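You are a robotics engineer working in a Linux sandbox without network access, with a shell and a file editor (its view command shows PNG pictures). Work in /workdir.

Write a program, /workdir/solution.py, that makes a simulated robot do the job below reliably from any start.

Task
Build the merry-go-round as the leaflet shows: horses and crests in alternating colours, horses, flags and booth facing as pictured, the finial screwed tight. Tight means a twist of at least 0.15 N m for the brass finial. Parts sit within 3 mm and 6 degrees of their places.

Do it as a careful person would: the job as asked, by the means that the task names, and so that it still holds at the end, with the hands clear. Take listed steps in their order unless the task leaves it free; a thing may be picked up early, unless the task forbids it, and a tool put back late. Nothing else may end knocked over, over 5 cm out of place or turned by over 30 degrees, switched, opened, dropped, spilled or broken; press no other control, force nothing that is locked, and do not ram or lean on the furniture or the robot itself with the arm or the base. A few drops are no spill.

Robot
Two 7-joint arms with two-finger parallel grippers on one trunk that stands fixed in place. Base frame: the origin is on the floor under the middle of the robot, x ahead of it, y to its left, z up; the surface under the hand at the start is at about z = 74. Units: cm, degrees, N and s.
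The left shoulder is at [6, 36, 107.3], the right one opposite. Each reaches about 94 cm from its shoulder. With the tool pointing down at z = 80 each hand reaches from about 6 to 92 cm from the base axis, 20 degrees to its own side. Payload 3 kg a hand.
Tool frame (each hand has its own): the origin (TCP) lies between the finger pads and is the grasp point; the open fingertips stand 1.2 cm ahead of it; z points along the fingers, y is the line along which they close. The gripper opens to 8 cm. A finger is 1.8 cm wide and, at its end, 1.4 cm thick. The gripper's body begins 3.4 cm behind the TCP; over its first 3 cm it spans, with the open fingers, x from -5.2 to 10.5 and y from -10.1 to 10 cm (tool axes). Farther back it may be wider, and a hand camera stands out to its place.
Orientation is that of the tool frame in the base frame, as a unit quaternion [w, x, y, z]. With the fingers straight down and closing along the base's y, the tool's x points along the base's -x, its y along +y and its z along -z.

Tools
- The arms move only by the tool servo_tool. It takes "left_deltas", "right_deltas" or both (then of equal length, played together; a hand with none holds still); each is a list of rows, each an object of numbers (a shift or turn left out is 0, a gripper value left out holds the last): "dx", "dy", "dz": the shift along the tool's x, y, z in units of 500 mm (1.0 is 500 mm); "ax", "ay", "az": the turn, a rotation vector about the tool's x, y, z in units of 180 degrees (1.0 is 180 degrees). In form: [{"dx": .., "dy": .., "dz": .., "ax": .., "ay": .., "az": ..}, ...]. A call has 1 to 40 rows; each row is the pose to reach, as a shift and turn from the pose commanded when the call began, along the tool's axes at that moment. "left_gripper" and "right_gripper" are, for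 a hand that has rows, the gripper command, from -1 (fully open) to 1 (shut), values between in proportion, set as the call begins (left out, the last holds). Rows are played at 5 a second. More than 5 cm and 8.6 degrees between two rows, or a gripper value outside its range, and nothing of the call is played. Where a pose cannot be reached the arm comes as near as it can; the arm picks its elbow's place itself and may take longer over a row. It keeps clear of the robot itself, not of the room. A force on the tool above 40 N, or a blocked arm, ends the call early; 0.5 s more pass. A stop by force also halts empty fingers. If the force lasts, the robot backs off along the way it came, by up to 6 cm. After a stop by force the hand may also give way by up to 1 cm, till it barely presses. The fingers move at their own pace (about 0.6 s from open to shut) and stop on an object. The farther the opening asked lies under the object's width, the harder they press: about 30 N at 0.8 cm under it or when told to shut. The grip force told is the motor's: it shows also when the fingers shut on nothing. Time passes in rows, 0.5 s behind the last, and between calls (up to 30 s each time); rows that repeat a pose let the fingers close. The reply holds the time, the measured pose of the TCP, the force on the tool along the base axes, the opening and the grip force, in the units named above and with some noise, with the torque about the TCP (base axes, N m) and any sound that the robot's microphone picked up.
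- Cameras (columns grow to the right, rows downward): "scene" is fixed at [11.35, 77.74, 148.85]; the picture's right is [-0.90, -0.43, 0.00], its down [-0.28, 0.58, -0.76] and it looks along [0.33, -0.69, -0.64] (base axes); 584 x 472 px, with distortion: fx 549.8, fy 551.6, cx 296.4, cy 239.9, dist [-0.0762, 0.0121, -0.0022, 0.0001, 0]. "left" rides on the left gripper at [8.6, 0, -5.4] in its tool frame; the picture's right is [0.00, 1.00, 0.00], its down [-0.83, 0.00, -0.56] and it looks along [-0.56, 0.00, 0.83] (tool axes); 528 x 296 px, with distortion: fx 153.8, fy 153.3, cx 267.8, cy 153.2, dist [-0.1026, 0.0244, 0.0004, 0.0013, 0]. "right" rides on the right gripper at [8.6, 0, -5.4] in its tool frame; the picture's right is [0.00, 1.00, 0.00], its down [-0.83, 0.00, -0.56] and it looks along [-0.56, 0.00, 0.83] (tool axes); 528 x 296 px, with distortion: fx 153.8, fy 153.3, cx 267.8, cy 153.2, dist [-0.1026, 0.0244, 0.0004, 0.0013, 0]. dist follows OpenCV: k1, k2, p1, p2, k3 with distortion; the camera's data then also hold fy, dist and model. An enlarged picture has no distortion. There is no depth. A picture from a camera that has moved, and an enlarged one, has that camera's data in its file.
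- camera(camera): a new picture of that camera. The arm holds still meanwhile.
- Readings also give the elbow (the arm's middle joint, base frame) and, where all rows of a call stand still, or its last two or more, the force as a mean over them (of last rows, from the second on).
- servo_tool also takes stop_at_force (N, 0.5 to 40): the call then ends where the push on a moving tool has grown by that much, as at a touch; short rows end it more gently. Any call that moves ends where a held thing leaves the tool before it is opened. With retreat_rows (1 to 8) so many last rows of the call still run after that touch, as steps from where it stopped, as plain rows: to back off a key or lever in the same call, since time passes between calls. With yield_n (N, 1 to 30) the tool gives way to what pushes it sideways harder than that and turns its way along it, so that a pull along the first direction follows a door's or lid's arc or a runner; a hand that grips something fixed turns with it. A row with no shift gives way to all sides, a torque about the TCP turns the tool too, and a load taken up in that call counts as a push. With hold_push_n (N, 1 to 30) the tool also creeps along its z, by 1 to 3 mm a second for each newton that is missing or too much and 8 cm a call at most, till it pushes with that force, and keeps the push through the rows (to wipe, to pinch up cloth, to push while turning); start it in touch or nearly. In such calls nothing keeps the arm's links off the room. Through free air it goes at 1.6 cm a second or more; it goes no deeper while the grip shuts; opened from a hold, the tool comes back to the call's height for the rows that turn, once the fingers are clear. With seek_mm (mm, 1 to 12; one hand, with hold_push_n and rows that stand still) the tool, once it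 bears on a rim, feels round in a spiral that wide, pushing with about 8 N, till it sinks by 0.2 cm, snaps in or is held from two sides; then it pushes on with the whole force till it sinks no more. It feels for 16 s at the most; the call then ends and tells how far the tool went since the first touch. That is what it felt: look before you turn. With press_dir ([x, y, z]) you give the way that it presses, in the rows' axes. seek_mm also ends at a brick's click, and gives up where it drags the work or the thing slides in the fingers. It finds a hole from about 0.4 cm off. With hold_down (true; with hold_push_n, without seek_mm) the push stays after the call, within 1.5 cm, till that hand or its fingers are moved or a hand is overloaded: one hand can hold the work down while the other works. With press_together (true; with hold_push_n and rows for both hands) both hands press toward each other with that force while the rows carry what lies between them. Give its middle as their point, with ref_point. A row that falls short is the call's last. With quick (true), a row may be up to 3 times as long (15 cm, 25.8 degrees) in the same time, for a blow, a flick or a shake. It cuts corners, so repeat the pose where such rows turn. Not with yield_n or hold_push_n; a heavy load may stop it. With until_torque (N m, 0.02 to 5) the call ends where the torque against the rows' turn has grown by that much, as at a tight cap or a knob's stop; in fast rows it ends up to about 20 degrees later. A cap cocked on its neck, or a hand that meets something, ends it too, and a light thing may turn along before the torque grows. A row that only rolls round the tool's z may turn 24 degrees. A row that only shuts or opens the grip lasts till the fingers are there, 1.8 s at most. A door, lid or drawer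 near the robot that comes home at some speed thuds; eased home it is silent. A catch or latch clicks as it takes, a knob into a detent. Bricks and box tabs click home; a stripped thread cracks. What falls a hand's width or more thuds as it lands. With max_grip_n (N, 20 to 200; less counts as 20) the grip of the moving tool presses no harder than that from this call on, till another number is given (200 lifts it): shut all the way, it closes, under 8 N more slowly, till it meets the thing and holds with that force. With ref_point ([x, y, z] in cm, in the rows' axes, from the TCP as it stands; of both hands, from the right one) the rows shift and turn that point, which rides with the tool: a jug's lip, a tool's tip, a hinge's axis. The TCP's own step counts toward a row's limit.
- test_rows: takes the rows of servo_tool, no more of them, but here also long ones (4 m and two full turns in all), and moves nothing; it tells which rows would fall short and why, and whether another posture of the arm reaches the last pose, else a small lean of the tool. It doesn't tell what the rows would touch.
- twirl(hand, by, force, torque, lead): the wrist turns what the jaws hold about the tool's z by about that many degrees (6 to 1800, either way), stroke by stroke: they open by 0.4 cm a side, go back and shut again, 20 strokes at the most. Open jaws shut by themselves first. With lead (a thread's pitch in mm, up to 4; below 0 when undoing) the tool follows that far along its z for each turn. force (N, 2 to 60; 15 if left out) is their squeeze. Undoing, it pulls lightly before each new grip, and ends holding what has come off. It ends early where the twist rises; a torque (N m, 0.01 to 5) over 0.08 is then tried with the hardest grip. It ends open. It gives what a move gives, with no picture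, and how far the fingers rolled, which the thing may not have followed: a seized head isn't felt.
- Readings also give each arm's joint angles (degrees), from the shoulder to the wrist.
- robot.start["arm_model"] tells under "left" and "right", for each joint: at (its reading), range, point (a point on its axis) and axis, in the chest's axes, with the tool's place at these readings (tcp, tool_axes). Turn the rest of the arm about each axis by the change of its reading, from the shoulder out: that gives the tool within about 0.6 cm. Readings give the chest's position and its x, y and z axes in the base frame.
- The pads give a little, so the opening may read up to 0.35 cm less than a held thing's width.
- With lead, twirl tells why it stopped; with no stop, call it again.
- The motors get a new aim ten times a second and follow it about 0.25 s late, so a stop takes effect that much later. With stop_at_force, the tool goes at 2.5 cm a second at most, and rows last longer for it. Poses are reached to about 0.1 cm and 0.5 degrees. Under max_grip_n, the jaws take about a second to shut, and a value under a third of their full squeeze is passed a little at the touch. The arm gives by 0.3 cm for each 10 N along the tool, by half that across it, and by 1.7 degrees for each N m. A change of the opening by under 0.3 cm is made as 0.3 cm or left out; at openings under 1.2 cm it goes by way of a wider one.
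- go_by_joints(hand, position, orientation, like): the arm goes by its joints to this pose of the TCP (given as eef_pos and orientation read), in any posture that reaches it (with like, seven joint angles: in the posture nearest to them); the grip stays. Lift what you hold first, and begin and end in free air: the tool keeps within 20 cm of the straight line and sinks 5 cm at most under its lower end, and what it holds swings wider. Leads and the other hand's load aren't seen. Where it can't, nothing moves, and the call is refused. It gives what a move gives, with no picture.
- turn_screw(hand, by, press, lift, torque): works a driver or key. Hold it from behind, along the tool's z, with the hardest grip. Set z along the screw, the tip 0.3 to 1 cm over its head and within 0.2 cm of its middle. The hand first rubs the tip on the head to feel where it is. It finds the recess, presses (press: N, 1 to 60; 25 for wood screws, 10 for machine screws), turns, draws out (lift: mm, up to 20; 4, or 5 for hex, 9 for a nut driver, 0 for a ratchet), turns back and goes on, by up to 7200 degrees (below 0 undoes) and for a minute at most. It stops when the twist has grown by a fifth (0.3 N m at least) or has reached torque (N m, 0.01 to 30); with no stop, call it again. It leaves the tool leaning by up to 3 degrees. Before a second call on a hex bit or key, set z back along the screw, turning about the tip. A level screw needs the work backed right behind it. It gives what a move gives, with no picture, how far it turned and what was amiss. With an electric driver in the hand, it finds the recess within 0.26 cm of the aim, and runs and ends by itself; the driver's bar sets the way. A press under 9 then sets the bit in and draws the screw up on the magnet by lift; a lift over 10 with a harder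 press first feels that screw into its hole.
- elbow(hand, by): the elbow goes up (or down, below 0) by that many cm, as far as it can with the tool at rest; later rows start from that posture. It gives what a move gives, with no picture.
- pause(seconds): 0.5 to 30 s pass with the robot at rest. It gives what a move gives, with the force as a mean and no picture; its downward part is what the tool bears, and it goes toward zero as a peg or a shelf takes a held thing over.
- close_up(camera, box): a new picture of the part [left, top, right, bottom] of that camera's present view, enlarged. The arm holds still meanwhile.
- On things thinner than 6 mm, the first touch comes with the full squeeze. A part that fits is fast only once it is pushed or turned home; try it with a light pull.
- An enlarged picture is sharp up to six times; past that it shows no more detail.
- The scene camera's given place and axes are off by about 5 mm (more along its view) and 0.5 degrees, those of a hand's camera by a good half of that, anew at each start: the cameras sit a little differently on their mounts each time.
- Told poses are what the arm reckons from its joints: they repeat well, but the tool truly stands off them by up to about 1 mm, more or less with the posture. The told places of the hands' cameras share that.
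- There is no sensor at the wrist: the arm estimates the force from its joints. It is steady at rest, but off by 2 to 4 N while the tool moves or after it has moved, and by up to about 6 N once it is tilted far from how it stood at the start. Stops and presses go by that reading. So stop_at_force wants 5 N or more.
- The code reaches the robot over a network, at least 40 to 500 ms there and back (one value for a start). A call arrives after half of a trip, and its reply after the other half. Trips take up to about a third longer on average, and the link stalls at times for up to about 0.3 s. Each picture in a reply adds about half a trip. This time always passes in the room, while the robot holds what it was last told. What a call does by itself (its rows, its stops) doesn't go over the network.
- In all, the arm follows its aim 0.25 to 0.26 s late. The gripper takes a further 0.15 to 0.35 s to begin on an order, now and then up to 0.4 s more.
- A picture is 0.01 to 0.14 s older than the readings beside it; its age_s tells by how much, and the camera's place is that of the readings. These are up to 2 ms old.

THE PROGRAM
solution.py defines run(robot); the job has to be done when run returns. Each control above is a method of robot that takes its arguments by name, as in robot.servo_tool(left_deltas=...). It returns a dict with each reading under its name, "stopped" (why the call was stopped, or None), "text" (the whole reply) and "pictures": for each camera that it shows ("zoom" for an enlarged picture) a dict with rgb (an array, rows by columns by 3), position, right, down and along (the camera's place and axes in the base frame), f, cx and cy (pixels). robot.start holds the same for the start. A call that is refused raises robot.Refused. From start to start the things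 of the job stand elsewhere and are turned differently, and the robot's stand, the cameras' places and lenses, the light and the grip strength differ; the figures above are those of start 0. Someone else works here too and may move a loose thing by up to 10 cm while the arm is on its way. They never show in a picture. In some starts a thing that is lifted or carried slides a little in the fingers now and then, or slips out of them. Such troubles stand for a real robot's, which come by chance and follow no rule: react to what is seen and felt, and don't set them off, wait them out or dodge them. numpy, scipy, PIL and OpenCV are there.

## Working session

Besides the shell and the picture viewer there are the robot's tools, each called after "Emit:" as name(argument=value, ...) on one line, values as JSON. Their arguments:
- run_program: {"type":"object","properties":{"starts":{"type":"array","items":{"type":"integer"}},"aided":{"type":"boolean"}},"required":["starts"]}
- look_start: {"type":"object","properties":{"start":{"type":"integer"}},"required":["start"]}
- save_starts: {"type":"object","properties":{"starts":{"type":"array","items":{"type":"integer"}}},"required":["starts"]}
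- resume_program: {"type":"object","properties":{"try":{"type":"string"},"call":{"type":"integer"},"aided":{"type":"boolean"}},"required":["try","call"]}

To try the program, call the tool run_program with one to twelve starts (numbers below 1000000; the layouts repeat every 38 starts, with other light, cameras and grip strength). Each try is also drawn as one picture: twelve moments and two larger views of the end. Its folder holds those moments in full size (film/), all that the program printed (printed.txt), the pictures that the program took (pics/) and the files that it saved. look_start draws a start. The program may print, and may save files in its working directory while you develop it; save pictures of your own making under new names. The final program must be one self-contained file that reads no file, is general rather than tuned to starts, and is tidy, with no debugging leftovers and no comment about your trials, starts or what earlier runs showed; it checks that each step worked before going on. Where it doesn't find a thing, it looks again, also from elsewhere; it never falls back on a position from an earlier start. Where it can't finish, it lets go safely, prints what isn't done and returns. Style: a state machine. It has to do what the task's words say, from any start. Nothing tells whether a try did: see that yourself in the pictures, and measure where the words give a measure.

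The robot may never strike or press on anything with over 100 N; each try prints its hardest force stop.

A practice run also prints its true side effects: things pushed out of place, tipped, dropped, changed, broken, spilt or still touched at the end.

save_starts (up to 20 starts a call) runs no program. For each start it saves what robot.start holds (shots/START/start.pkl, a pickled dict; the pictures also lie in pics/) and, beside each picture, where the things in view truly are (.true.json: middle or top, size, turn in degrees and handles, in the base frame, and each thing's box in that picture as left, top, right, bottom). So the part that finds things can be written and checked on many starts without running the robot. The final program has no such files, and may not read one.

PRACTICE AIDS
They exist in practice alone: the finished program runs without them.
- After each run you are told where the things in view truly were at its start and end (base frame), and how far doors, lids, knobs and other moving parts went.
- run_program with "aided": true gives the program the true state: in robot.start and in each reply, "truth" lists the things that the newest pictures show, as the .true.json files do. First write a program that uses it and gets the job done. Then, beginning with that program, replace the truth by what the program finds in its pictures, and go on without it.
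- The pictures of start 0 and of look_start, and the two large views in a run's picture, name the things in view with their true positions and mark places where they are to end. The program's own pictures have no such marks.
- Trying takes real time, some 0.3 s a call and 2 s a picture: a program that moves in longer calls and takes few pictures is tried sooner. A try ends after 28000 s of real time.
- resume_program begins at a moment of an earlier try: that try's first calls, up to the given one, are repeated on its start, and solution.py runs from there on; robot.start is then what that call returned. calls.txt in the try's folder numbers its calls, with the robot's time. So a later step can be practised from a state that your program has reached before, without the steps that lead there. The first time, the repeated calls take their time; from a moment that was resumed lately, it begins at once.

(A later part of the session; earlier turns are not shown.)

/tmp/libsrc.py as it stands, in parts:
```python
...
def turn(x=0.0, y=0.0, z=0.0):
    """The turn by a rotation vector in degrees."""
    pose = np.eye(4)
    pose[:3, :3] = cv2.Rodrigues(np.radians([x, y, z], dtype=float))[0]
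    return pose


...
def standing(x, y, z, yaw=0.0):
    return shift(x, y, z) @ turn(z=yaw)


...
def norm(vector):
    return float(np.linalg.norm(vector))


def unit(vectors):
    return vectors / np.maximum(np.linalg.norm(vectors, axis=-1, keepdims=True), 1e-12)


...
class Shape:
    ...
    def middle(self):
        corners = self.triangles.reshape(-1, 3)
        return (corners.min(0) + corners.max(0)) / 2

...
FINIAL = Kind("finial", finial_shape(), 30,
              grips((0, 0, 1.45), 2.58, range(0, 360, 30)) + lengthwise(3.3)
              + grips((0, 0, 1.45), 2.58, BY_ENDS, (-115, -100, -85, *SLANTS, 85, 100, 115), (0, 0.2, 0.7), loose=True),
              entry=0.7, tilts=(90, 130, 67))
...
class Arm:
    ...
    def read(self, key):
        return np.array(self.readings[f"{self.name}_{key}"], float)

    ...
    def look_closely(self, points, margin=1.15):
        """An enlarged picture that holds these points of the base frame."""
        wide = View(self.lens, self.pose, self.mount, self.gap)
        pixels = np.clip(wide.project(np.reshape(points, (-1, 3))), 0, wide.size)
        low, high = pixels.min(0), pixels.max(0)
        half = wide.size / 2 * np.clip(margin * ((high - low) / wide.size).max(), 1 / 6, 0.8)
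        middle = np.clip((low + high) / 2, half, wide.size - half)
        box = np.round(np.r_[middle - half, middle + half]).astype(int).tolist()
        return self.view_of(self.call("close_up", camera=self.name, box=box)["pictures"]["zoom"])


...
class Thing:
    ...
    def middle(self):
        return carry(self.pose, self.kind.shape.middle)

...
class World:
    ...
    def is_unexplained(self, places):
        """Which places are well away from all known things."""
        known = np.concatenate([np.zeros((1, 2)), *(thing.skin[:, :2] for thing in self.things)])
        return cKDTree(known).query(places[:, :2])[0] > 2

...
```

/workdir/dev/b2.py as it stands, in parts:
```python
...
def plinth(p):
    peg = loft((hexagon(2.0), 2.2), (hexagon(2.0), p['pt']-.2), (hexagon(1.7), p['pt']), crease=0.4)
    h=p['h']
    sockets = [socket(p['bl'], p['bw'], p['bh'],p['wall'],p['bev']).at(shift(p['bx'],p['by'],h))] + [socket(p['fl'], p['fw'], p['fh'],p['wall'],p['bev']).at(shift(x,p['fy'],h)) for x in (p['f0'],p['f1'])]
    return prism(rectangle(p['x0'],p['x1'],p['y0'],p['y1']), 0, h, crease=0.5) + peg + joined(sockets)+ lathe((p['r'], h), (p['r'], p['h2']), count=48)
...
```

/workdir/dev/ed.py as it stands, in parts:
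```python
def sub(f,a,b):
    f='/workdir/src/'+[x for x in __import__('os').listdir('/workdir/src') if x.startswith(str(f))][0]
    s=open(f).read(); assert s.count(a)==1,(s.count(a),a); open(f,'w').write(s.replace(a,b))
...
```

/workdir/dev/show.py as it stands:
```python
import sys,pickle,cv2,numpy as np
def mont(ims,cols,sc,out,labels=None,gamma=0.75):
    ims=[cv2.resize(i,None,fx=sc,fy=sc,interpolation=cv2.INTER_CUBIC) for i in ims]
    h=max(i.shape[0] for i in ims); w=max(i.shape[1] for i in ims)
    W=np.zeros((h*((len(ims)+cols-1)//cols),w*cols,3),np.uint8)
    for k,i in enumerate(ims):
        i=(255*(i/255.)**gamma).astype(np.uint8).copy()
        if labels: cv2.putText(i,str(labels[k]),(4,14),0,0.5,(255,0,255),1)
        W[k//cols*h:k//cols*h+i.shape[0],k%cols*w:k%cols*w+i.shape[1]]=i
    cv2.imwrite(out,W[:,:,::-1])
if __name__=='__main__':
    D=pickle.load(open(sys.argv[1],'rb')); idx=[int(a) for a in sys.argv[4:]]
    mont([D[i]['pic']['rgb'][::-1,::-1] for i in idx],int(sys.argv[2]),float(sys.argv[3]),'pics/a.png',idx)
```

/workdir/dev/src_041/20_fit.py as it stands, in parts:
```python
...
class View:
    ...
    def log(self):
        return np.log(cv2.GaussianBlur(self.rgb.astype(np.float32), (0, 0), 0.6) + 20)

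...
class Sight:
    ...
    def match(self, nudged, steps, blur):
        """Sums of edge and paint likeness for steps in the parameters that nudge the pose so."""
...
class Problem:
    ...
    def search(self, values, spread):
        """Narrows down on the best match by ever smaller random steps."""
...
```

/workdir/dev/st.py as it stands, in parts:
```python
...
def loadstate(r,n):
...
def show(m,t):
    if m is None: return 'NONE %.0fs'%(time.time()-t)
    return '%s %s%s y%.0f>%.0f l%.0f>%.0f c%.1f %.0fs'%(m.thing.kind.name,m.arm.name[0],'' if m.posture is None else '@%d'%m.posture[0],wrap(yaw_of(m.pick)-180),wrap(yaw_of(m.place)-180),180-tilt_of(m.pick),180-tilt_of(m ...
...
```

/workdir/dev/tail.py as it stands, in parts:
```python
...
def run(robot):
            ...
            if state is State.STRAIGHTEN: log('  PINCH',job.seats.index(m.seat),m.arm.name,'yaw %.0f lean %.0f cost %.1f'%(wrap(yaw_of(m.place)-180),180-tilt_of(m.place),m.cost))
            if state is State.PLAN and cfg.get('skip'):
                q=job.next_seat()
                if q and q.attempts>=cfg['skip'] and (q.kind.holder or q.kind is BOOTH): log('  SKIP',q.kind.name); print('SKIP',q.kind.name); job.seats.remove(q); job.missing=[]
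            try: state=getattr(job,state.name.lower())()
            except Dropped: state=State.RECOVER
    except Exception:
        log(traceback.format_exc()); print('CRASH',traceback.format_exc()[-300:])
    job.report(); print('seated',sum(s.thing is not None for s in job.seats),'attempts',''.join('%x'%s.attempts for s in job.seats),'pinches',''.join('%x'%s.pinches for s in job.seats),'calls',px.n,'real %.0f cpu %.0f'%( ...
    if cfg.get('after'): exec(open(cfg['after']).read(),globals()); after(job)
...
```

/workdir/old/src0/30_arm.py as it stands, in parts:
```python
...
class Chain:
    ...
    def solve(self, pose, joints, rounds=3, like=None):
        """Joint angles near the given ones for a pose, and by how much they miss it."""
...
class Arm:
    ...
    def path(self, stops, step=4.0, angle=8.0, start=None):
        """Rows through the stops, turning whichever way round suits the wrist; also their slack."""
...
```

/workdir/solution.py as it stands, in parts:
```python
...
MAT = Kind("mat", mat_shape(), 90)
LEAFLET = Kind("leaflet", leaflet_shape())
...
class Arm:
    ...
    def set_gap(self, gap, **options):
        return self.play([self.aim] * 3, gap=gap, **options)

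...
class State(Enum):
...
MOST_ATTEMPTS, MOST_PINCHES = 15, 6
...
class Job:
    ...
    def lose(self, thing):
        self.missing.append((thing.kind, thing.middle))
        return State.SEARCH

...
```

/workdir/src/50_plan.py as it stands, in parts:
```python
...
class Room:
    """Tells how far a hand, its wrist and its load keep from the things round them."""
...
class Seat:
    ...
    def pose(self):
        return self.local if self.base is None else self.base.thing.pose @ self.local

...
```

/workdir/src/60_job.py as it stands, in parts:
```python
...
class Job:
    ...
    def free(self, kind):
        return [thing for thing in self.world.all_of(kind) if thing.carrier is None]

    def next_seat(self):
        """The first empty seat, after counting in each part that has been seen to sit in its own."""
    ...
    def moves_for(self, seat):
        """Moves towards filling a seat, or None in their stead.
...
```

View /workdir/pics/f249.png

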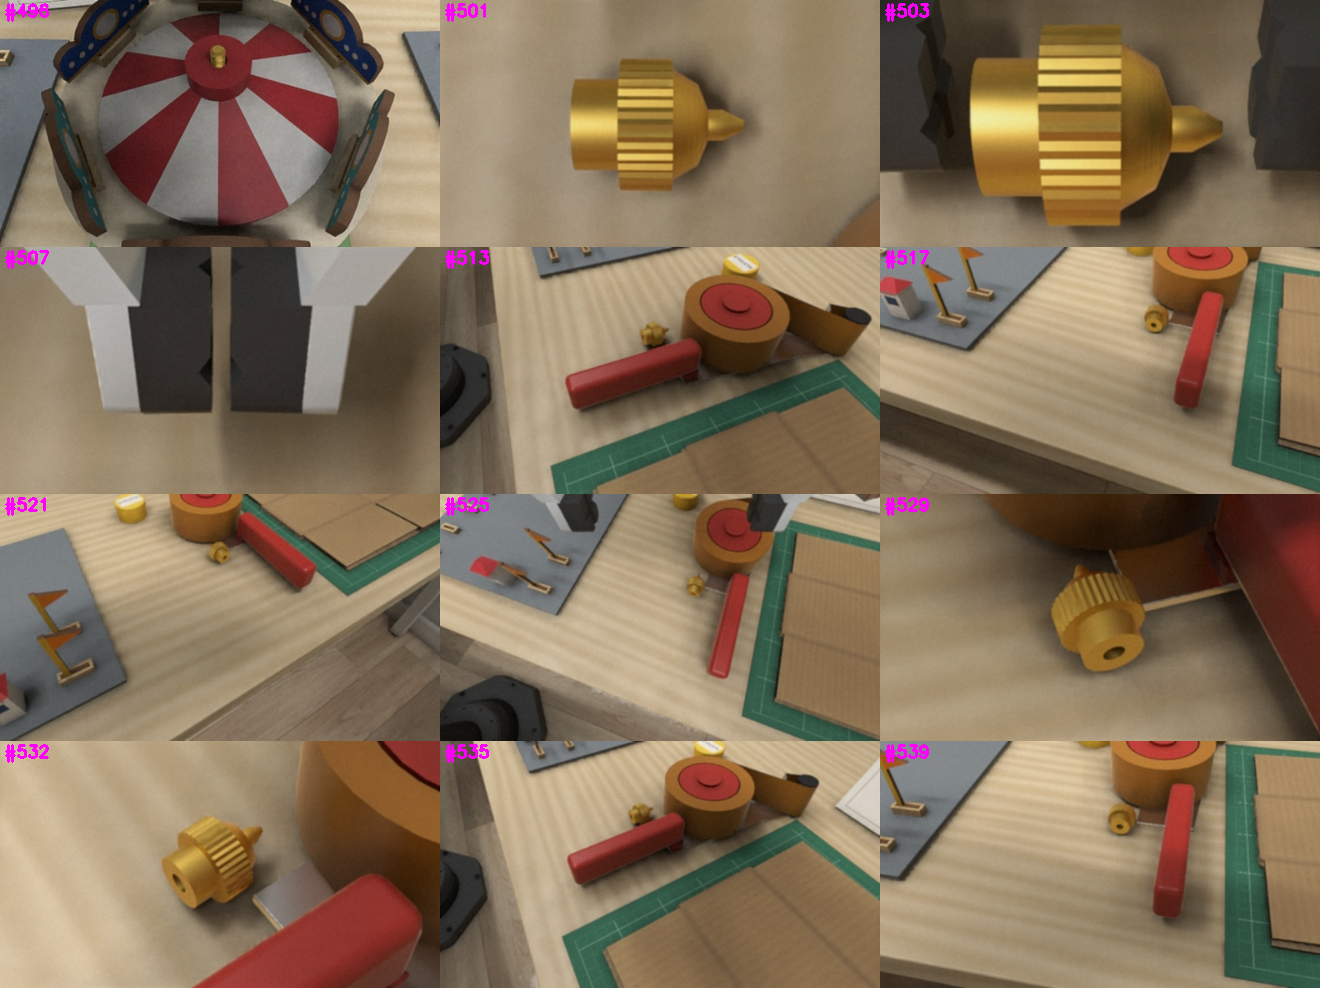

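```bash
cd /workdir/dev && cat st.py lib.py | head -70; grep -n -E "APPROACH.*finial" ../runs/046_start249/log.txt | cut -c1-150; ls ../runs/046_start249/st | grep PLAN | tr '\n' ' '; cat ed.py; cat sw.py
```

```text
import sys; sys.path.insert(0,'/workdir/dev')
import lib; from vf import *
def loadstate(r,n):
    path=glob.glob(rdir(r)+'/st/%04d_*.pkl'%n)[0]
    class U(pickle.Unpickler):
        def persistent_load(s,p): return {'k':lambda:KINDS[p[1]],'r':lambda:None,'s':lambda:State[p[1]],'c':lambda:getattr(lib,p[1])}[p[0]]()
    job=U(open(path,'rb')).load()[0]
    for a in job.arms.values():
        a.__dict__.setdefault("load",None)
        tool,points,_=a.chain.forward(a.chain.at); a.chain.shoulder,a.chain.wrist=points[1],carry(inv(tool),points[4])
    return job
def why(job,room,tool,gap):
    out=[]
    for t in job.world.things+['clutter']:
        w=World(job.world.table); w.things=job.world.all_of(MAT)
        if t=='clutter': w.clutter=job.world.clutter
        else: w.things=w.things+[t]
        try: c=Room(w).of_hand(tool,gap)
        except Exception: continue
        if c<0.6: out.append((t if t=='clutter' else t.kind.name,round(c,2)))
    return out
def show(m,t):
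    if m is None: return 'NONE %.0fs'%(time.time()-t)
    return '%s %s%s y%.0f>%.0f l%.0f>%.0f c%.1f %.0fs'%(m.thing.kind.name,m.arm.name[0],'' if m.posture is None else '@%d'%m.posture[0],wrap(yaw_of(m.pick)-180),wrap(yaw_of(m.place)-180),180-tilt_of(m.pick),180-tilt_of(m.place),m.cost,time.time()-t)
def goto(job,m):
    a=m.arm
    if m.posture is not None: a.aim=rest_pose(a); j=m.posture
    else: j=a.joints
    p=Path([a.aim],[j]).on_to(a.chain,raised(m.pick,10),m.pick,raised(m.pick,10),raised(m.place,10),m.place,drawn_back(m.place,6))
    for o in job.arms.values():
        o.aim=rest_pose(o); o.readings[o.name+'_joint angles']=rest_postures(o)[0]
    if p: a.aim=p.poses[-1]; a.readings[a.name+'_joint angles']=p.postures[-1]
def land(W,th,pose):
    k=th.kind; mid=carry(pose,k.shape.middle); t=tilt_of(pose)
    if t<20: return standing(*pose[:2,3],W.level(pose[:3,3]),yaw_of(pose))
    if k.holder and abs(pose[2,1])<0.99:
        f=pose[:3,1]*(np.sign(pose[2,1]) or 1); ax=np.cross(f,(0,0,1)); pose=shift(*mid)@turn(*(unit(ax)*np.degrees(np.arccos(f[2]))))@shift(*-mid)@pose
    return raised(pose,float(W.level(mid))-k.shape.lowest(pose))
def dryrun(job,quiet=False,upto=99):
    W=job.world; out=[]; job.is_tight=True; job.failed=[]; fails=0
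    for n in range(60):
        seat=job.next_seat()
        if seat is None or job.seats.index(seat)>=upto: break
        if not job.free(seat.kind): W.add(seat.kind,seat.pose); out.append('unseen '+seat.kind.name); continue
        t=time.time(); seat.attempts+=1; m=next(filter(None,job.moves_for(seat)),None)
        if not quiet or m is None or (m.seat is not seat and m.thing.kind is not PLINTH) or m.cost>5 or time.time()-t>10: out.append(('' if m is None or m.seat is seat else 'SEAT ' if m.seat in job.seats else 'REST%d '%tilt_of(m.seat.pose))+(seat.kind.name+' ' if m is None else '')+show(m,t))
        if m is None: seat.attempts+=2
        if m is None and seat.attempts>5 or seat.attempts>9: job.free(seat.kind)[-1].pose=seat.pose; out.append('GIVEUP')
        if m is None: continue
        for o in job.seats:
            if o.thing is m.thing: o.vacate()
        goto(job,m); m.thing.pose=m.seat.pose if m.seat.base or m.thing.kind is PLINTH else land(W,m.thing,m.seat.pose)
    return out
import glob,pickle,sys,json,time
src=''.join(open(f).read() for f in sorted(glob.glob('/workdir/src/*.py')))
open('/tmp/libsrc.py','w').write(src)
exec(compile(src,'/tmp/libsrc.py','exec'))
np.set_printoptions(precision=2,suppress=True,linewidth=200)
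sys.path.insert(0,'/workdir/dev')
from show import mont
NOM=shift(8.6,0,-5.4)@turn(y=-34.2)@turn(z=90)
def campose(c):
    T=np.eye(4); M=np.c_[c['right'],c['down'],c['along']]; u,_,v=np.linalg.svd(M); T[:3,:3]=u@v; T[:3,3]=c['position']; return T
def M7():
    p=pickle.load(open('/workdir/data/plinth_final.pkl','rb'))
    return {h:NOM@twist(np.array([p[f'm{h}{i}'] for i in range(6)])) for h in ('left','right')}
def mkview(d,mount=None):
    if 'tool' in d: tool=d['tool'].copy()
    else:
        tool=campose(d['pic'])@inv(NOM); tool[:3,3]=d['p']
686:APPROACH call 525 real 865 finial right REST at [ 60.88 -60.99  75.2 ] yaws 90 -90 leans 30 0 cost 1.18 None
720:APPROACH call 550 real 900 finial right REST at [ 69.84 -38.73  75.93] yaws -1 60 leans 31 50 cost 5.35 None
753:APPROACH call 577 real 929 finial right seat at [ 69.91 -38.93  76.41] yaws 6 -1 leans 1 0 cost 1.41 None
0058_PLAN.pkl 0114_PLAN.pkl 0136_PLAN.pkl 0162_PLAN.pkl 0181_PLAN.pkl 0203_PLAN.pkl 0223_PLAN.pkl 0258_PLAN.pkl 0280_PLAN.pkl 0300_PLAN.pkl 0319_PLAN.pkl 0340_PLAN.pkl 0359_PLAN.pkl 0384_PLAN.pkl 0403_PLAN.pkl 0422_PLAN.pkl 0441_PLAN.pkl 0460_PLAN.pkl 0479_PLAN.pkl 0498_PLAN.pkl 0525_PLAN.pkl 0550_PLAN.pkl 0577_PLAN.pkl 0695_PLAN.pkl 0724_PLAN.pkl 0749_PLAN.pkl 0773_PLAN.pkl 0794_PLAN.pkl def sub(f,a,b):
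    f='/workdir/src/'+[x for x in __import__('os').listdir('/workdir/src') if x.startswith(str(f))][0]
    s=open(f).read(); assert s.count(a)==1,(s.count(a),a); open(f,'w').write(s.replace(a,b))
def between_(f,a,b,new):
    f='/workdir/src/'+[x for x in __import__('os').listdir('/workdir/src') if x.startswith(str(f))][0]
    s=open(f).read(); i=s.index(a); j=s.index(b,i+1); open(f,'w').write(s[:i]+new+s[j:])
"""drop sweep: python sw.py KIND SEED RUN... ; the dropped part is the last of its kind"""
from sim import *
def scene(r,what,seed):
    n=int(os.path.basename(sorted(glob.glob(rdir(r)+'/st/*_PLAN.pkl'))[0])[:4]); job=loadstate(r,n); W=job.world
    rg=np.random.default_rng([seed,int(r.split('start')[1])]); job.robot=type('R',(),dict(Refused=Ref)); job.is_tight=True
    job.seats=leaflet_seats(job.plinth); pl=job.plinth.thing
    for a in job.arms.values(): setj(a,rest_pose(a),rest_postures(a)[0])
    P=Planner(W,job.arms.values(),[],False)
    if not P.is_handy(pl):
        hp=P.handy_places(pl)
        if hp: pl.pose=min(hp,key=lambda s:s[1])[0].pose
    kinds={'crest':CRESTS,'horse':HORSES,'flag':[FLAG],'booth':[BOOTH],'finial':[FINIAL],'column':[COLUMN]}[what]; kind=kinds[rg.integers(len(kinds))]
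    last=[s for s in job.seats if s.kind is kind][-1]
    for s in job.seats[:job.seats.index(last)]:
        f=job.free(s.kind); th=f[rg.integers(len(f))] if f else W.add(s.kind,s.pose); th.pose=s.pose; s.take(th)
    job.seats=job.seats[:job.seats.index(last)+1]
    f=job.free(kind); th=f[0] if f else W.add(kind,last.pose); room=Room(W,[th]); a,b=th.middle,last.pose[:3,3]
    edge=max(m.middle[0] for m in W.all_of(MAT))-19
    while True:
        p=a+rg.random()*(b-a)+rg.normal(size=3)*5; rests=kind.rests()[1:]
        pose=standing(*p[:2],W.level(p),rg.uniform(0,360))@rests[rg.integers(len(rests))]
        if kind.holder or kind is BOOTH: pose=pose@turn(z=rg.choice([0,180]))
        pose=raised(pose,float(W.level(p))-kind.shape.lowest(pose)); sk=carry(pose,kind.shape.skin)
        if room.tree.query(sk)[0].min()>0.35 and np.ptp(W.level(sk))==0 and p[0]>edge+2 and carry(inv(W.all_of(LEAFLET)[0].pose),p)[1]<0 and np.abs(carry(inv(pl.pose),p)[:2]-(0,-1.7)).max()>9: break
    th.pose=pose
    return job,th
if __name__=='__main__':
  what,seed=sys.argv[1],int(sys.argv[2]); tot=[]
  for a in sys.argv[3:]:
    for d in sorted(glob.glob('/workdir/runs/'+a+'*')):
        r=d.split('/')[-1]; job,th=scene(r,what,seed); rel=(th.middle-job.plinth.thing.middle)[:2].round(); top=np.degrees(np.arctan2(*th.pose[1::-1,2])); t=time.time()
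        out=simrun(job,False); code=''.join('G' if o=='GIVEUP' else 'N' if 'NONE' in o else '!' if ' !no' in o else 'D' if '!drag' in o else 'L' if o.startswith('REST') and not o.startswith('REST0') else 'R' if o.startswith('REST') else 's' for o in out)
        tot.append(code)
        if len(code)>3 or 'N' in code: print(r[:3]+r[9:],'plinth',job.plinth.thing.middle[:2].round(),'rel',rel,'top %.0f'%top,code,'%.0fs'%(time.time()-t),flush=True)
  print(what,' '.join(tot))
```

```bash
cd /workdir/dev && cat > v1.py <<'E'
from sim import *
import lib
d='/workdir/runs/045_start249/'
calls=[l.split() for l in open(d+'calls.txt')]
pics=sorted((p for p in glob.glob(d+'pics/*.json') if not os.path.basename(p).startswith('000_')),key=lambda p:int(os.path.basename(p).split('_')[0]))
m=dict(zip([c[0] for c in calls if c[3] in('camera','close_up')],pics))
def tri(px):
    A=0;b=0
    for k,(u,v) in px.items():
        j=json.load(open(m[k])); h,w=cv2.imread(m[k][:-4]+'png').shape[:2]; u,v=w-1-u*w/440,h-1-v*h/247
        r=unit(np.array(j['along'])+(u-j['cx'])/j['f']*np.array(j['right'])+(v-j['cy'])/j['f']*np.array(j['down'])); P=np.eye(3)-np.outer(r,r); A=A+P; b=b+P@j['position']
    return np.linalg.solve(A,b)
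base=tri({'529':(234,160),'532':(178,141)}); tip=tri({'529':(200,72),'532':(261,88)}); print(base,tip,norm(tip-base))
job=loadstate('046_start249',525); W=job.world; th=job.free(FINIAL)[0]; seat=job.next_seat()
ax=tip-base; yaw=np.degrees(np.arctan2(ax[1],ax[0]))
th.pose=standing(*base[:2],W.table+1.29,yaw+90)@turn(x=90); print(th.pose[:3,2],th.middle)
W.clutter=W.clutter[W.is_unexplained(W.clutter)]
c=W.clutter[np.linalg.norm(W.clutter[:,:2]-th.middle[:2],axis=1)<14]
xs=np.unique(c[:,0].round(1)); ys=np.unique(c[:,1].round(1)); print('y',ys)
for x in xs: print('%5.1f'%x,' '.join('%2.0f'%max([0,*(c[(abs(c[:,0]-x)<.1)&(abs(c[:,1]-y)<.1),2]-W.table)]) for y in ys).replace(' 0','  '))
_i=Room.__init__
for pad in (0.7,0.3,-0.1,-0.5):
    def init(s,world,without=(),margin=0.6):
        _i(s,world,without,margin); s.padding[len(s.padding)-len(world.clutter):]=pad
    Room.__init__=init; seat.attempts=5; t=time.time(); print(pad,show(next(filter(None,job.moves_for(seat)),None),t))
E
python v1.py
```

```text
[ 59.17 -64.12  75.3 ] [ 62.46 -64.02  75.31] 3.2923826971787578
[1.   0.03 0.  ] [ 60.83 -64.07  75.24]
y [-70.7 -69.2 -67.7 -66.2 -64.7 -63.2 -61.7]
 51.5     4               
 53.0     4               
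 54.5     6               
 56.0     6               
 57.5     6               
 59.0     6               
 60.5     6               
 62.0  4  4               
 63.5        6  7         
 64.5           7  7  8   
 65.0  2  4  4  6  8  8   
 66.0           7  7  7   
 66.5  1  2  2  6  8  7   
 67.5           7  7  8  8
 68.0        2  7  7  7  7
 69.0           7  7  7  7
 69.5     1  7  7  7  6   
 70.5           7  7  6   
 71.0     1  6  7  6  6   
 72.0           6  6  4   
 72.5     6  6  6  6      
 73.5           4         
 74.0        6  4         
0.7 NONE 8s
0.3 NONE 7s
-0.1 finial r y92>-120 l50>20 c4.2 5s
-0.5 finial r y92>-120 l50>20 c1.7 4s
```

```bash
cd /workdir && python - <<'E'
import glob,re,os
import numpy as np
rows=[]
for f in sorted(glob.glob('runs/0[3-4]*_start*/log.txt')):
    if f[5:8]<'034': continue
    L=open(f).read().split('\n')
    idx=[i for i,l in enumerate(L) if re.match('[A-Z_]+ call',l)]
    for k,i in enumerate(idx[:-1]):
        if L[i].startswith('APPROACH'):
            nxt=L[idx[k+1]].split()[0]
            fits=[l for l in L[i:idx[k+1]] if l.startswith('    fit')]
            if not fits: continue
            e=float(re.search(r' e ([\d.]+)',fits[0])[1]); kind=fits[0][8:19].strip()
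            rows.append((kind,e,nxt))
            if kind=='finial' and (nxt=='SEARCH' or e<0.62): print(f[5:-8].replace('_start','/'),re.search(r'leans \S+',L[i])[0],re.sub(r'\s+',' ',fits[0])[:52],nxt)
for kind in sorted({r[0] for r in rows}):
    e=np.array([r[1] for r in rows if r[0]==kind]); print(kind,len(e),np.percentile(e,[2,10,50]).round(2),sum(r[2]=='SEARCH' for r in rows if r[0]==kind))
E
sed -n 1,400p src/20_fit.py | grep -n -A22 "class Fit"; grep -n -A6 "def is_low" src/*.py
```

```text
034/41 leans 0  fit finial v[426] s0.60 e 0.58 p 0.86 n 247 d [-0.0 GRASP
038/173 leans 0  fit finial v[498] s0.60 e 0.03 p 0.00 n 326 BAD d [ SEARCH
038/173 leans 30  fit finial v[567, 570] s0.60 e 0.48 p 0.68 n 447 d  SEARCH
038/173 leans 30  fit finial v[595, 598] s0.60 e 0.54 p 0.65 n 444 d  SEARCH
038/174 leans 15  fit finial v[476] s0.60 e 0.11 p 0.29 n 259 BAD d [ SEARCH
041/205 leans 0  fit finial v[450] s0.60 e 0.50 p 0.80 n 177 d [ 0.1 SEARCH
041/205 leans 30  fit finial v[507, 510] s0.60 e 0.59 p 0.85 n 486 d  GRASP
041/224 leans 0  fit finial v[440] s0.60 e 0.25 p 0.93 n 333 BAD d [ PLAN
042/191 leans 0  fit finial v[489] s0.60 e 0.31 p 0.80 n 331 BAD d [ PLAN
042/208 leans 30  fit finial v[496, 499] s0.60 e 0.61 p 0.83 n 511 d  GRASP
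042/227 leans 11  fit finial v[83] s0.60 e 0.43 p 0.84 n 300 d [ 0.08 PLAN
blue crest 215 [0.67 0.75 0.86] 0
booth 92 [0.65 0.72 0.83] 0
brown horse 195 [0.75 0.8  0.87] 0
canopy 61 [0.64 0.68 0.81] 0
column 77 [0.82 0.84 0.9 ] 0
finial 150 [0.31 0.65 0.73] 5
flag 155 [0.55 0.72 0.85] 0
platform 63 [0.71 0.75 0.83] 0
plinth 58 [0.15 0.77 0.87] 5
teal crest 205 [0.49 0.76 0.88] 0
upper deck 61 [0.72 0.79 0.87] 0
white horse 201 [0.68 0.73 0.84] 2
205:class Fit:
206-    """Parameters that put a shape on its picture, with the shares of edges and paint that agree."""
207-    values: np.ndarray = None
208-    edges: float = 0.0
209-    paint: float = 0.0
210-    support: float = 0.0
211-    dabs: int = 0
212-    pose: np.ndarray = None
213-
214-    @property
215-    def merit(self):
216-        paint = (self.paint * self.dabs + 0.5) / (self.dabs + 1)
217-        return (self.edges + 0.5 * paint) * self.support / (self.support + 10)
218-
219-    @property
220-    def is_sure(self):
221-        return self.edges > 0.62 and self.merit > 0.9
222-
223-    @property
224-    def is_fair(self):
225-        return self.edges > 0.42 and self.merit > 0.62
226-
227-
src/20_fit.py:97:def is_low(view):
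src/20_fit.py-98-    """Whether a camera looks so flat over the table that it tells distances badly."""
src/20_fit.py-99-    return view.camera[2, 2] > -0.6
src/20_fit.py-100-
src/20_fit.py-101-
src/20_fit.py-102-def rib_shift(before, after, local):
src/20_fit.py-103-    """By how much the ribs of the finial, held at a pose in the hand, have turned between two views."""
```

```bash
cd /workdir/dev && python - <<'E'
from ed import sub
sub(50,'''    """Tells how far a hand, its wrist and its load keep from the things round them."""

    FAR = 3.0

    def __init__(self, world, without=(), margin=0.6):
        things = [thing for thing in world.things if thing.kind is not MAT and thing not in without]
        clouds = [(thing.skin, margin * (thing.kind is LEAFLET)) for thing in things] + [(world.clutter, 0.7)]
''','''    """Tells how far a hand, its wrist and its load keep from the things round them."""

    FAR = 3.0
    MARGINS = (0.6, 0.7), (-0.2, 0.3), (-0.2, -0.1)    # round the leaflet and the clutter, by boldness

    def __init__(self, world, without=(), boldness=0):
        things = [thing for thing in world.things if thing.kind is not MAT and thing not in without]
        leaflet, clutter = self.MARGINS[boldness]
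        clouds = [(thing.skin, leaflet * (thing.kind is LEAFLET)) for thing in things] + [(world.clutter, clutter)]
''')
sub(50,"A bold one goes closer to the leaflet, and folds an arm tighter.","A bold one goes closer to the leaflet and the clutter, and folds an arm tighter.")
sub(50,'''failed, is_bold):''','''failed, boldness):''')
sub(50,'''0.0 if is_bold else 17.5''','''0.0 if boldness else 17.5''')
sub(50,'''Room(world, things, -0.2 if is_bold else 0.6))''','''Room(world, things, boldness))''')
sub(60,'''self.failed, seat.attempts >= 4)''','''self.failed, min(seat.attempts // 4, 2))''')
sub(60,'''self.arms.values(), [], True).pinch''','''self.arms.values(), [], boldness=1).pinch''')
sub(60,'''        self.least_edges = 0.56  # the share of its edges by which a loose part is believed to be there
''','')
sub(60,'''                return State.PLAN
        self.least_edges -= 0.05
        return State.PLAN
''','''                break
        return State.PLAN
''')
sub(60,'''    def is_seen(self, arm, thing, views):''','''    @property
    def least_edges(self):
        """The share of its edges by which a loose part is believed to be there. It sinks as attempts fail."""
        return 0.58 - 0.02 * max([1, *(seat.attempts for seat in self.seats if seat.thing is None)])

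    def is_seen(self, arm, thing, views):''')
E
cat > h_249.py <<'E'
def hook(job,state):
    for a in job.arms.values(): a.aim=a.pose; a.load=None
    job.move=None; a=job.arms['right']; a.set_gap(4.2)
    th=job.free(FINIAL)[0]; job.next_seat().attempts=1; job.failed=[]
    log('plinth',job.plinth.thing.middle)
    return job.lose(th)
E
cd .. && echo "{'limit':3600,'hook':'/workdir/dev/h_249.py','resume':'/workdir/runs/046_start249/st/0525_PLAN.pkl'}" > dev/cfg.txt && cat src/*.py dev/tail.py > solution.py && sed -n 503,512p runs/045_start249/calls.txt | tr '\n' ';'; grep -n "least_edges" src/*.py dev/tail.py | cut -c1-140
```

```text
503 982.2 s close_up;504 984.6 s servo_tool;505 986.7 s servo_tool;506 988.2 s servo_tool;507 988.4 s close_up;508 989.1 s test_rows;509 990.4 s servo_tool;510 992.3 s servo_tool;511 992.7 s test_rows;512 997.2 s servo_tool;src/40_world.py:197:    def resettle(self, thing, views, least_edges):
src/40_world.py:203:            if found.is_fair and found.edges > least_edges and not self.is_taken(kind, found.pose, thing):
src/60_job.py:205:    def least_edges(self):
src/60_job.py:212:        if not (found.is_fair and found.edges > self.least_edges):
src/60_job.py:214:            if thing.kind is PLINTH or not self.world.resettle(thing, views, self.least_edges):
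```

Emit:
resume_program(try="045_start249", call=507)

```text
start 249: the program ran to its end; ended at 1236 s after 154 calls; force stops 0; side effects: none; picture: runs/049_start249/film.png
truly, at the start (base frame, cm): fairground plinth middle [62.5, -0.2, 76.9], turned -138.0 degrees; round platform middle [76.5, 40.7, 75.8], turned 24.0 degrees; carousel horse middle [58.6, 39.4, 78.6], turned -92.0 degrees; carousel horse middle [53.2, 32.6, 78.6], turned -92.0 degrees; carousel horse middle [75.0, 19.9, 78.6], turned -92.0 degrees; carousel horse middle [53.4, 39.6, 78.6], turned -92.0 degrees; carousel horse middle [70.4, 20.0, 78.6], turned -92.0 degrees; carousel horse middle [65.8, 20.2, 78.6], turned -92.0 degrees; centre column middle [58.4, -32.9, 80.3], turned -22.0 degrees; upper deck middle [73.8, -42.1, 75.5], turned 10.0 degrees; painted crest middle [52.5, -23.2, 76.3], turned -90.0 degrees; painted crest middle [57.1, -23.2, 76.3], turned -90.0 degrees; painted crest middle [66.3, -23.2, 76.3], turned -90.0 degrees; painted crest middle [61.7, -23.2, 76.3], turned -90.0 degrees; painted crest middle [70.9, -23.2, 76.3], turned -90.0 degrees; painted crest middle [75.5, -23.2, 76.3], turned -90.0 degrees
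truly, at the end (base frame, cm): fairground plinth middle [62.5, -0.3, 76.9], turned -90.0 degrees; round platform middle [64.2, -0.3, 77.3], turned 29.0 degrees; carousel horse middle [58.8, -0.3, 80.7], turned -91.0 degrees; carousel horse middle [69.6, -0.3, 80.7], turned 89.0 degrees; carousel horse middle [66.9, 4.4, 80.7], turned 149.0 degrees; carousel horse middle [61.5, 4.3, 80.7], turned -151.0 degrees; carousel horse middle [66.9, -5.0, 80.7], turned 29.0 degrees; carousel horse middle [61.5, -5.0, 80.7], turned -31.0 degrees; centre column middle [64.2, -0.3, 84.0], turned -32.0 degrees; upper deck middle [64.2, -0.3, 85.6], turned 29.0 degrees; painted crest middle [67.8, 5.5, 86.9], turned 149.0 degrees; painted crest middle [71.0, -0.5, 86.9], turned -91.0 degrees; painted crest middle [67.5, -6.3, 86.9], turned -152.0 degrees; painted crest middle [61.0, 5.7, 86.9], turned -151.0 degrees; painted crest middle [57.4, -0.2, 86.9], turned -91.0 degrees; painted crest middle [60.7, -6.1, 86.9], turned 148.0 degrees
Not done: finial, booth, flag, flag
seated 16 attempts 2111211111111111f000 pinches 00000000000000000000 calls 679 real 211 cpu 51 MB 239
```

```bash
cd /workdir && grep -v -E "^  #|^    fit" runs/049_start249/log.txt | cut -c1-130 | head -70; grep -E "^    fit" runs/049_start249/log.txt | cut -c1-70 | head -20
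```

```text
plinth [62.53 -0.44 76.85]
SEARCH call 526 real 1
  gather finial 1/1 3s
       finial [ 60.74 -64.16  75.22] yaw 92 tilt 90 
  gather finial 0/0 0s
PLAN call 548 real 28
SEARCH call 548 real 33
  gather finial 0/0 0s
  gather finial 0/0 0s
PLAN call 564 real 48
SEARCH call 564 real 53
  gather finial 0/0 0s
  gather finial 0/0 0s
PLAN call 580 real 69
SEARCH call 580 real 74
  gather finial 0/0 0s
  gather finial 0/0 0s
PLAN call 596 real 90
SEARCH call 596 real 95
  gather finial 0/0 0s
  gather finial 0/0 0s
PLAN call 612 real 111
APPROACH call 612 real 114 finial right REST at [ 60.8  -64.15  75.19] yaws 92 -120 leans 50 20 cost 4.62 [ -7.24 -14.61 -11.02 14
GRASP call 618 real 123
LIFT call 621 real 127
CARRY call 624 real 131
ALIGN call 627 real 144
RECOVER call 629 real 146
SEARCH call 630 real 147
  gather finial 1/1 9s
       finial [ 72.51 -41.26  75.93] yaw -118 tilt 90 
  gather finial 0/0 0s
PLAN call 653 real 180
APPROACH call 653 real 181 finial right REST at [ 72.58 -41.14  75.83] yaws -46 -30 leans 30 10 cost 2.79 None
GRASP call 661 real 189
LIFT call 664 real 192
CARRY call 667 real 197
ALIGN call 669 real 200
INSERT call 673 real 204
RELEASE call 674 real 206
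CHECK call 676 real 208
PLAN call 677 real 209
FINISH call 677 real 209
    fit finial      v[529, 530, 533, 534, 537, 538, 541, 542] s0.60 e 
    fit finial      v[545, 548] s0.60 e 0.80 p 0.55 n  391 d [ 0.04  0
    fit finial      v[551, 552, 555, 556, 559, 560, 563, 564] s0.60 e 
    fit finial      v[567, 568, 571, 572, 575, 576, 579, 580] s0.60 e 
    fit finial      v[583, 584, 587, 588, 591, 592, 595, 596] s0.60 e 
    fit finial      v[599, 600, 603, 604, 607, 608, 611, 612] s0.60 e 
    fit finial      v[618] s0.60 e 0.76 p 0.63 n  220 d [-0.01  0.06  
    fit finial      v[620] s0.20 e 0.72 p 0.59 n  336 d [-0.01 -0.01  
    fit finial      v[624] s0.08 e 0.69 p 0.62 n  313 d [-0.01 -0.01  
    fit finial      v[624] s0.40 e 0.72 p 0.63 n  308 d [-0.04  0.    
    fit finial      v[628] s0.08 e 0.54 p 0.64 n  203 d [-0.09 -0.03  
    fit finial      v[628] s0.40 e 0.75 p 0.72 n  199 d [-0.14  0.01  
    fit finial      v[634, 635, 638, 639, 642, 643, 646, 647] s0.60 e 
    fit finial      v[650, 653] s0.60 e 0.27 p 0.88 n  431 BAD d [-0.0
    fit finial      v[656, 659] s0.60 e 0.71 p 0.74 n  472 d [ 0.01  0
    fit finial      v[663] s0.20 e 0.65 p 0.72 n  385 d [ 0.04 -0.04 -
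    fit finial      v[663, 656, 659] s0.20 e 0.54 p 0.74 n  856 d [-0.
    fit finial      v[667] s0.08 e 0.65 p 0.68 n  368 d [-0.06 -0.   -
    fit finial      v[667] s0.40 e 0.51 p 0.84 n  356 d [-0.41  0.01  
    fit finial      v[670] s0.08 e 0.74 p 0.71 n  262 d [-0.02 -0.   -
```

```bash
cd /workdir/dev && python - <<'E'
from ed import sub
sub(50,"(0.6, 0.7), (-0.2, 0.3), (-0.2, -0.1)","(0.6, 0.7), (-0.2, 0.3), (-0.2, -0.4)")
sub(60,"MOST_ATTEMPTS, MOST_PINCHES = 15, 6","MOST_ATTEMPTS, MOST_PINCHES = 21, 6")
E
cd .. && sed -i "s/''.join('%x'%s.attempts for s in job.seats)/''.join('%x'%min(s.attempts,15) for s in job.seats)/" dev/tail.py && cat src/*.py dev/tail.py > solution.py
```

```text
(no output)
```

Emit:
resume_program(try="045_start249", call=507)

```text
start 249: the program ran to its end; ended at 1721 s after 363 calls; force stops 0; side effects: none; picture: runs/050_start249/film.png
truly, at the start (base frame, cm): fairground plinth middle [62.5, -0.2, 76.9], turned -138.0 degrees; round platform middle [76.5, 40.7, 75.8], turned 24.0 degrees; carousel horse middle [58.6, 39.4, 78.6], turned -92.0 degrees; carousel horse middle [53.2, 32.6, 78.6], turned -92.0 degrees; carousel horse middle [75.0, 19.9, 78.6], turned -92.0 degrees; carousel horse middle [53.4, 39.6, 78.6], turned -92.0 degrees; carousel horse middle [70.4, 20.0, 78.6], turned -92.0 degrees; carousel horse middle [65.8, 20.2, 78.6], turned -92.0 degrees; centre column middle [58.4, -32.9, 80.3], turned -22.0 degrees; upper deck middle [73.8, -42.1, 75.5], turned 10.0 degrees; painted crest middle [52.5, -23.2, 76.3], turned -90.0 degrees; painted crest middle [57.1, -23.2, 76.3], turned -90.0 degrees; painted crest middle [66.3, -23.2, 76.3], turned -90.0 degrees; painted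 crest middle [61.7, -23.2, 76.3], turned -90.0 degrees; painted crest middle [70.9, -23.2, 76.3], turned -90.0 degrees; painted crest middle [75.5, -23.2, 76.3], turned -90.0 degrees
truly, at the end (base frame, cm): fairground plinth middle [62.7, -0.2, 76.9], turned -91.0 degrees; round platform middle [64.4, -0.3, 77.3], turned 28.0 degrees; carousel horse middle [59.0, -0.2, 80.7], turned -92.0 degrees; carousel horse middle [69.8, -0.4, 80.7], turned 88.0 degrees; carousel horse middle [67.2, 4.4, 80.7], turned 148.0 degrees; carousel horse middle [61.7, 4.4, 80.7], turned -152.0 degrees; carousel horse middle [67.0, -5.0, 80.7], turned 28.0 degrees; carousel horse middle [61.6, -4.9, 80.7], turned -32.0 degrees; centre column middle [64.4, -0.2, 84.0], turned -30.0 degrees; upper deck middle [64.4, -0.2, 85.6], turned 30.0 degrees; painted crest middle [67.8, 5.6, 86.9], turned 150.0 degrees; painted crest middle [71.2, -0.3, 86.9], turned -90.0 degrees; painted crest middle [67.8, -6.1, 86.9], turned -150.0 degrees; painted crest middle [61.0, 5.7, 86.9], turned -150.0 degrees; painted crest middle [57.6, -0.2, 86.9], turned -90.0 degrees; painted crest middle [61.0, -6.1, 86.9], turned 150.0 degrees
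The merry-go-round is built and its finial is tight.
seated 20 attempts 2111211111111111a111 pinches 00000000000101000000 calls 888 real 745 cpu 98 MB 257
```

```bash
cd /workdir && cat src/*.py > solution.py && cp solution.py dev/final_051.py && diff dev/final_045.py solution.py; python -m pyflakes solution.py 2>&1 | head -5; awk 'length>122' solution.py | wc -l; grep -E "^APPROACH|^RECOVER|^PUT_BACK|^SEARCH" runs/050_start249/log.txt | cut -c1-110
```

```text
1417a1418
>     MARGINS = (0.6, 0.7), (-0.2, 0.3), (-0.2, -0.4)    # round the leaflet and the clutter, by boldness
1419c1420
<     def __init__(self, world, without=(), margin=0.6):
---
>     def __init__(self, world, without=(), boldness=0):
1421c1422,1423
<         clouds = [(thing.skin, margin * (thing.kind is LEAFLET)) for thing in things] + [(world.clutter, 0.7)]
---
>         leaflet, clutter = self.MARGINS[boldness]
>         clouds = [(thing.skin, leaflet * (thing.kind is LEAFLET)) for thing in things] + [(world.clutter, clutter)]
1656c1658
<     A bold one goes closer to the leaflet, and folds an arm tighter.
---
>     A bold one goes closer to the leaflet and the clutter, and folds an arm tighter.
1661c1663
<     def __init__(self, world, arms, failed, is_bold):
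---
>     def __init__(self, world, arms, failed, boldness):
1663,1664c1665,1666
<         self.least_stretch = 0.0 if is_bold else 17.5
<         self.room_without = lru_cache(None)(lambda *things: Room(world, things, -0.2 if is_bold else 0.6))
---
>         self.least_stretch = 0.0 if boldness else 17.5
>         self.room_without = lru_cache(None)(lambda *things: Room(world, things, boldness))
1933c1935
< MOST_ATTEMPTS, MOST_PINCHES = 15, 6
---
> MOST_ATTEMPTS, MOST_PINCHES = 21, 6
1948d1949
<         self.least_edges = 0.56  # the share of its edges by which a loose part is believed to be there
2085,2086c2086
<                 return State.PLAN
<         self.least_edges -= 0.05
---
>                 break
2098a2099,2103
>     @property
>     def least_edges(self):
>         """The share of its edges by which a loose part is believed to be there. It sinks as attempts fail."""
>         return 0.58 - 0.02 * max([1, *(seat.attempts for seat in self.seats if seat.thing is None)])
> 
2134c2139
<         planner = Planner(world, self.arms.values(), self.failed, seat.attempts >= 4)
---
>         planner = Planner(world, self.arms.values(), self.failed, min(seat.attempts // 4, 2))
2154c2159
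<                 self.move = Planner(self.world, self.arms.values(), [], True).pinch(other)
---
>                 self.move = Planner(self.world, self.arms.values(), [], boldness=1).pinch(other)
python3.13: No module named pyflakes
0
SEARCH call 526 real 1
SEARCH call 548 real 29
SEARCH call 564 real 48
APPROACH call 580 real 66 finial right REST at [ 60.82 -64.16  75.2 ] yaws 93 -120 leans 50 20 cost 2.19 [ -7.
APPROACH call 603 real 107 finial right REST at [ 72.9  -41.79  76.08] yaws 150 0 leans 46 35 cost 5.68 [ -7.2
APPROACH call 628 real 142 finial right seat at [ 72.43 -38.96  76.36] yaws -6 -1 leans 0 0 cost 1.49 None
APPROACH call 741 real 447 booth right seat at [ 52.51 -37.22  77.06] yaws 1 -5 leans 35 35 cost 3.25 [-100.74
APPROACH call 771 real 508 flag right seat at [ 52.79 -43.59  78.27] yaws 1 -1 leans 40 40 cost 2.80 None
APPROACH call 795 real 545 flag right seat at [ 57.84 -43.62  78.22] yaws -2 -1 leans 39 40 cost 2.84 None
```

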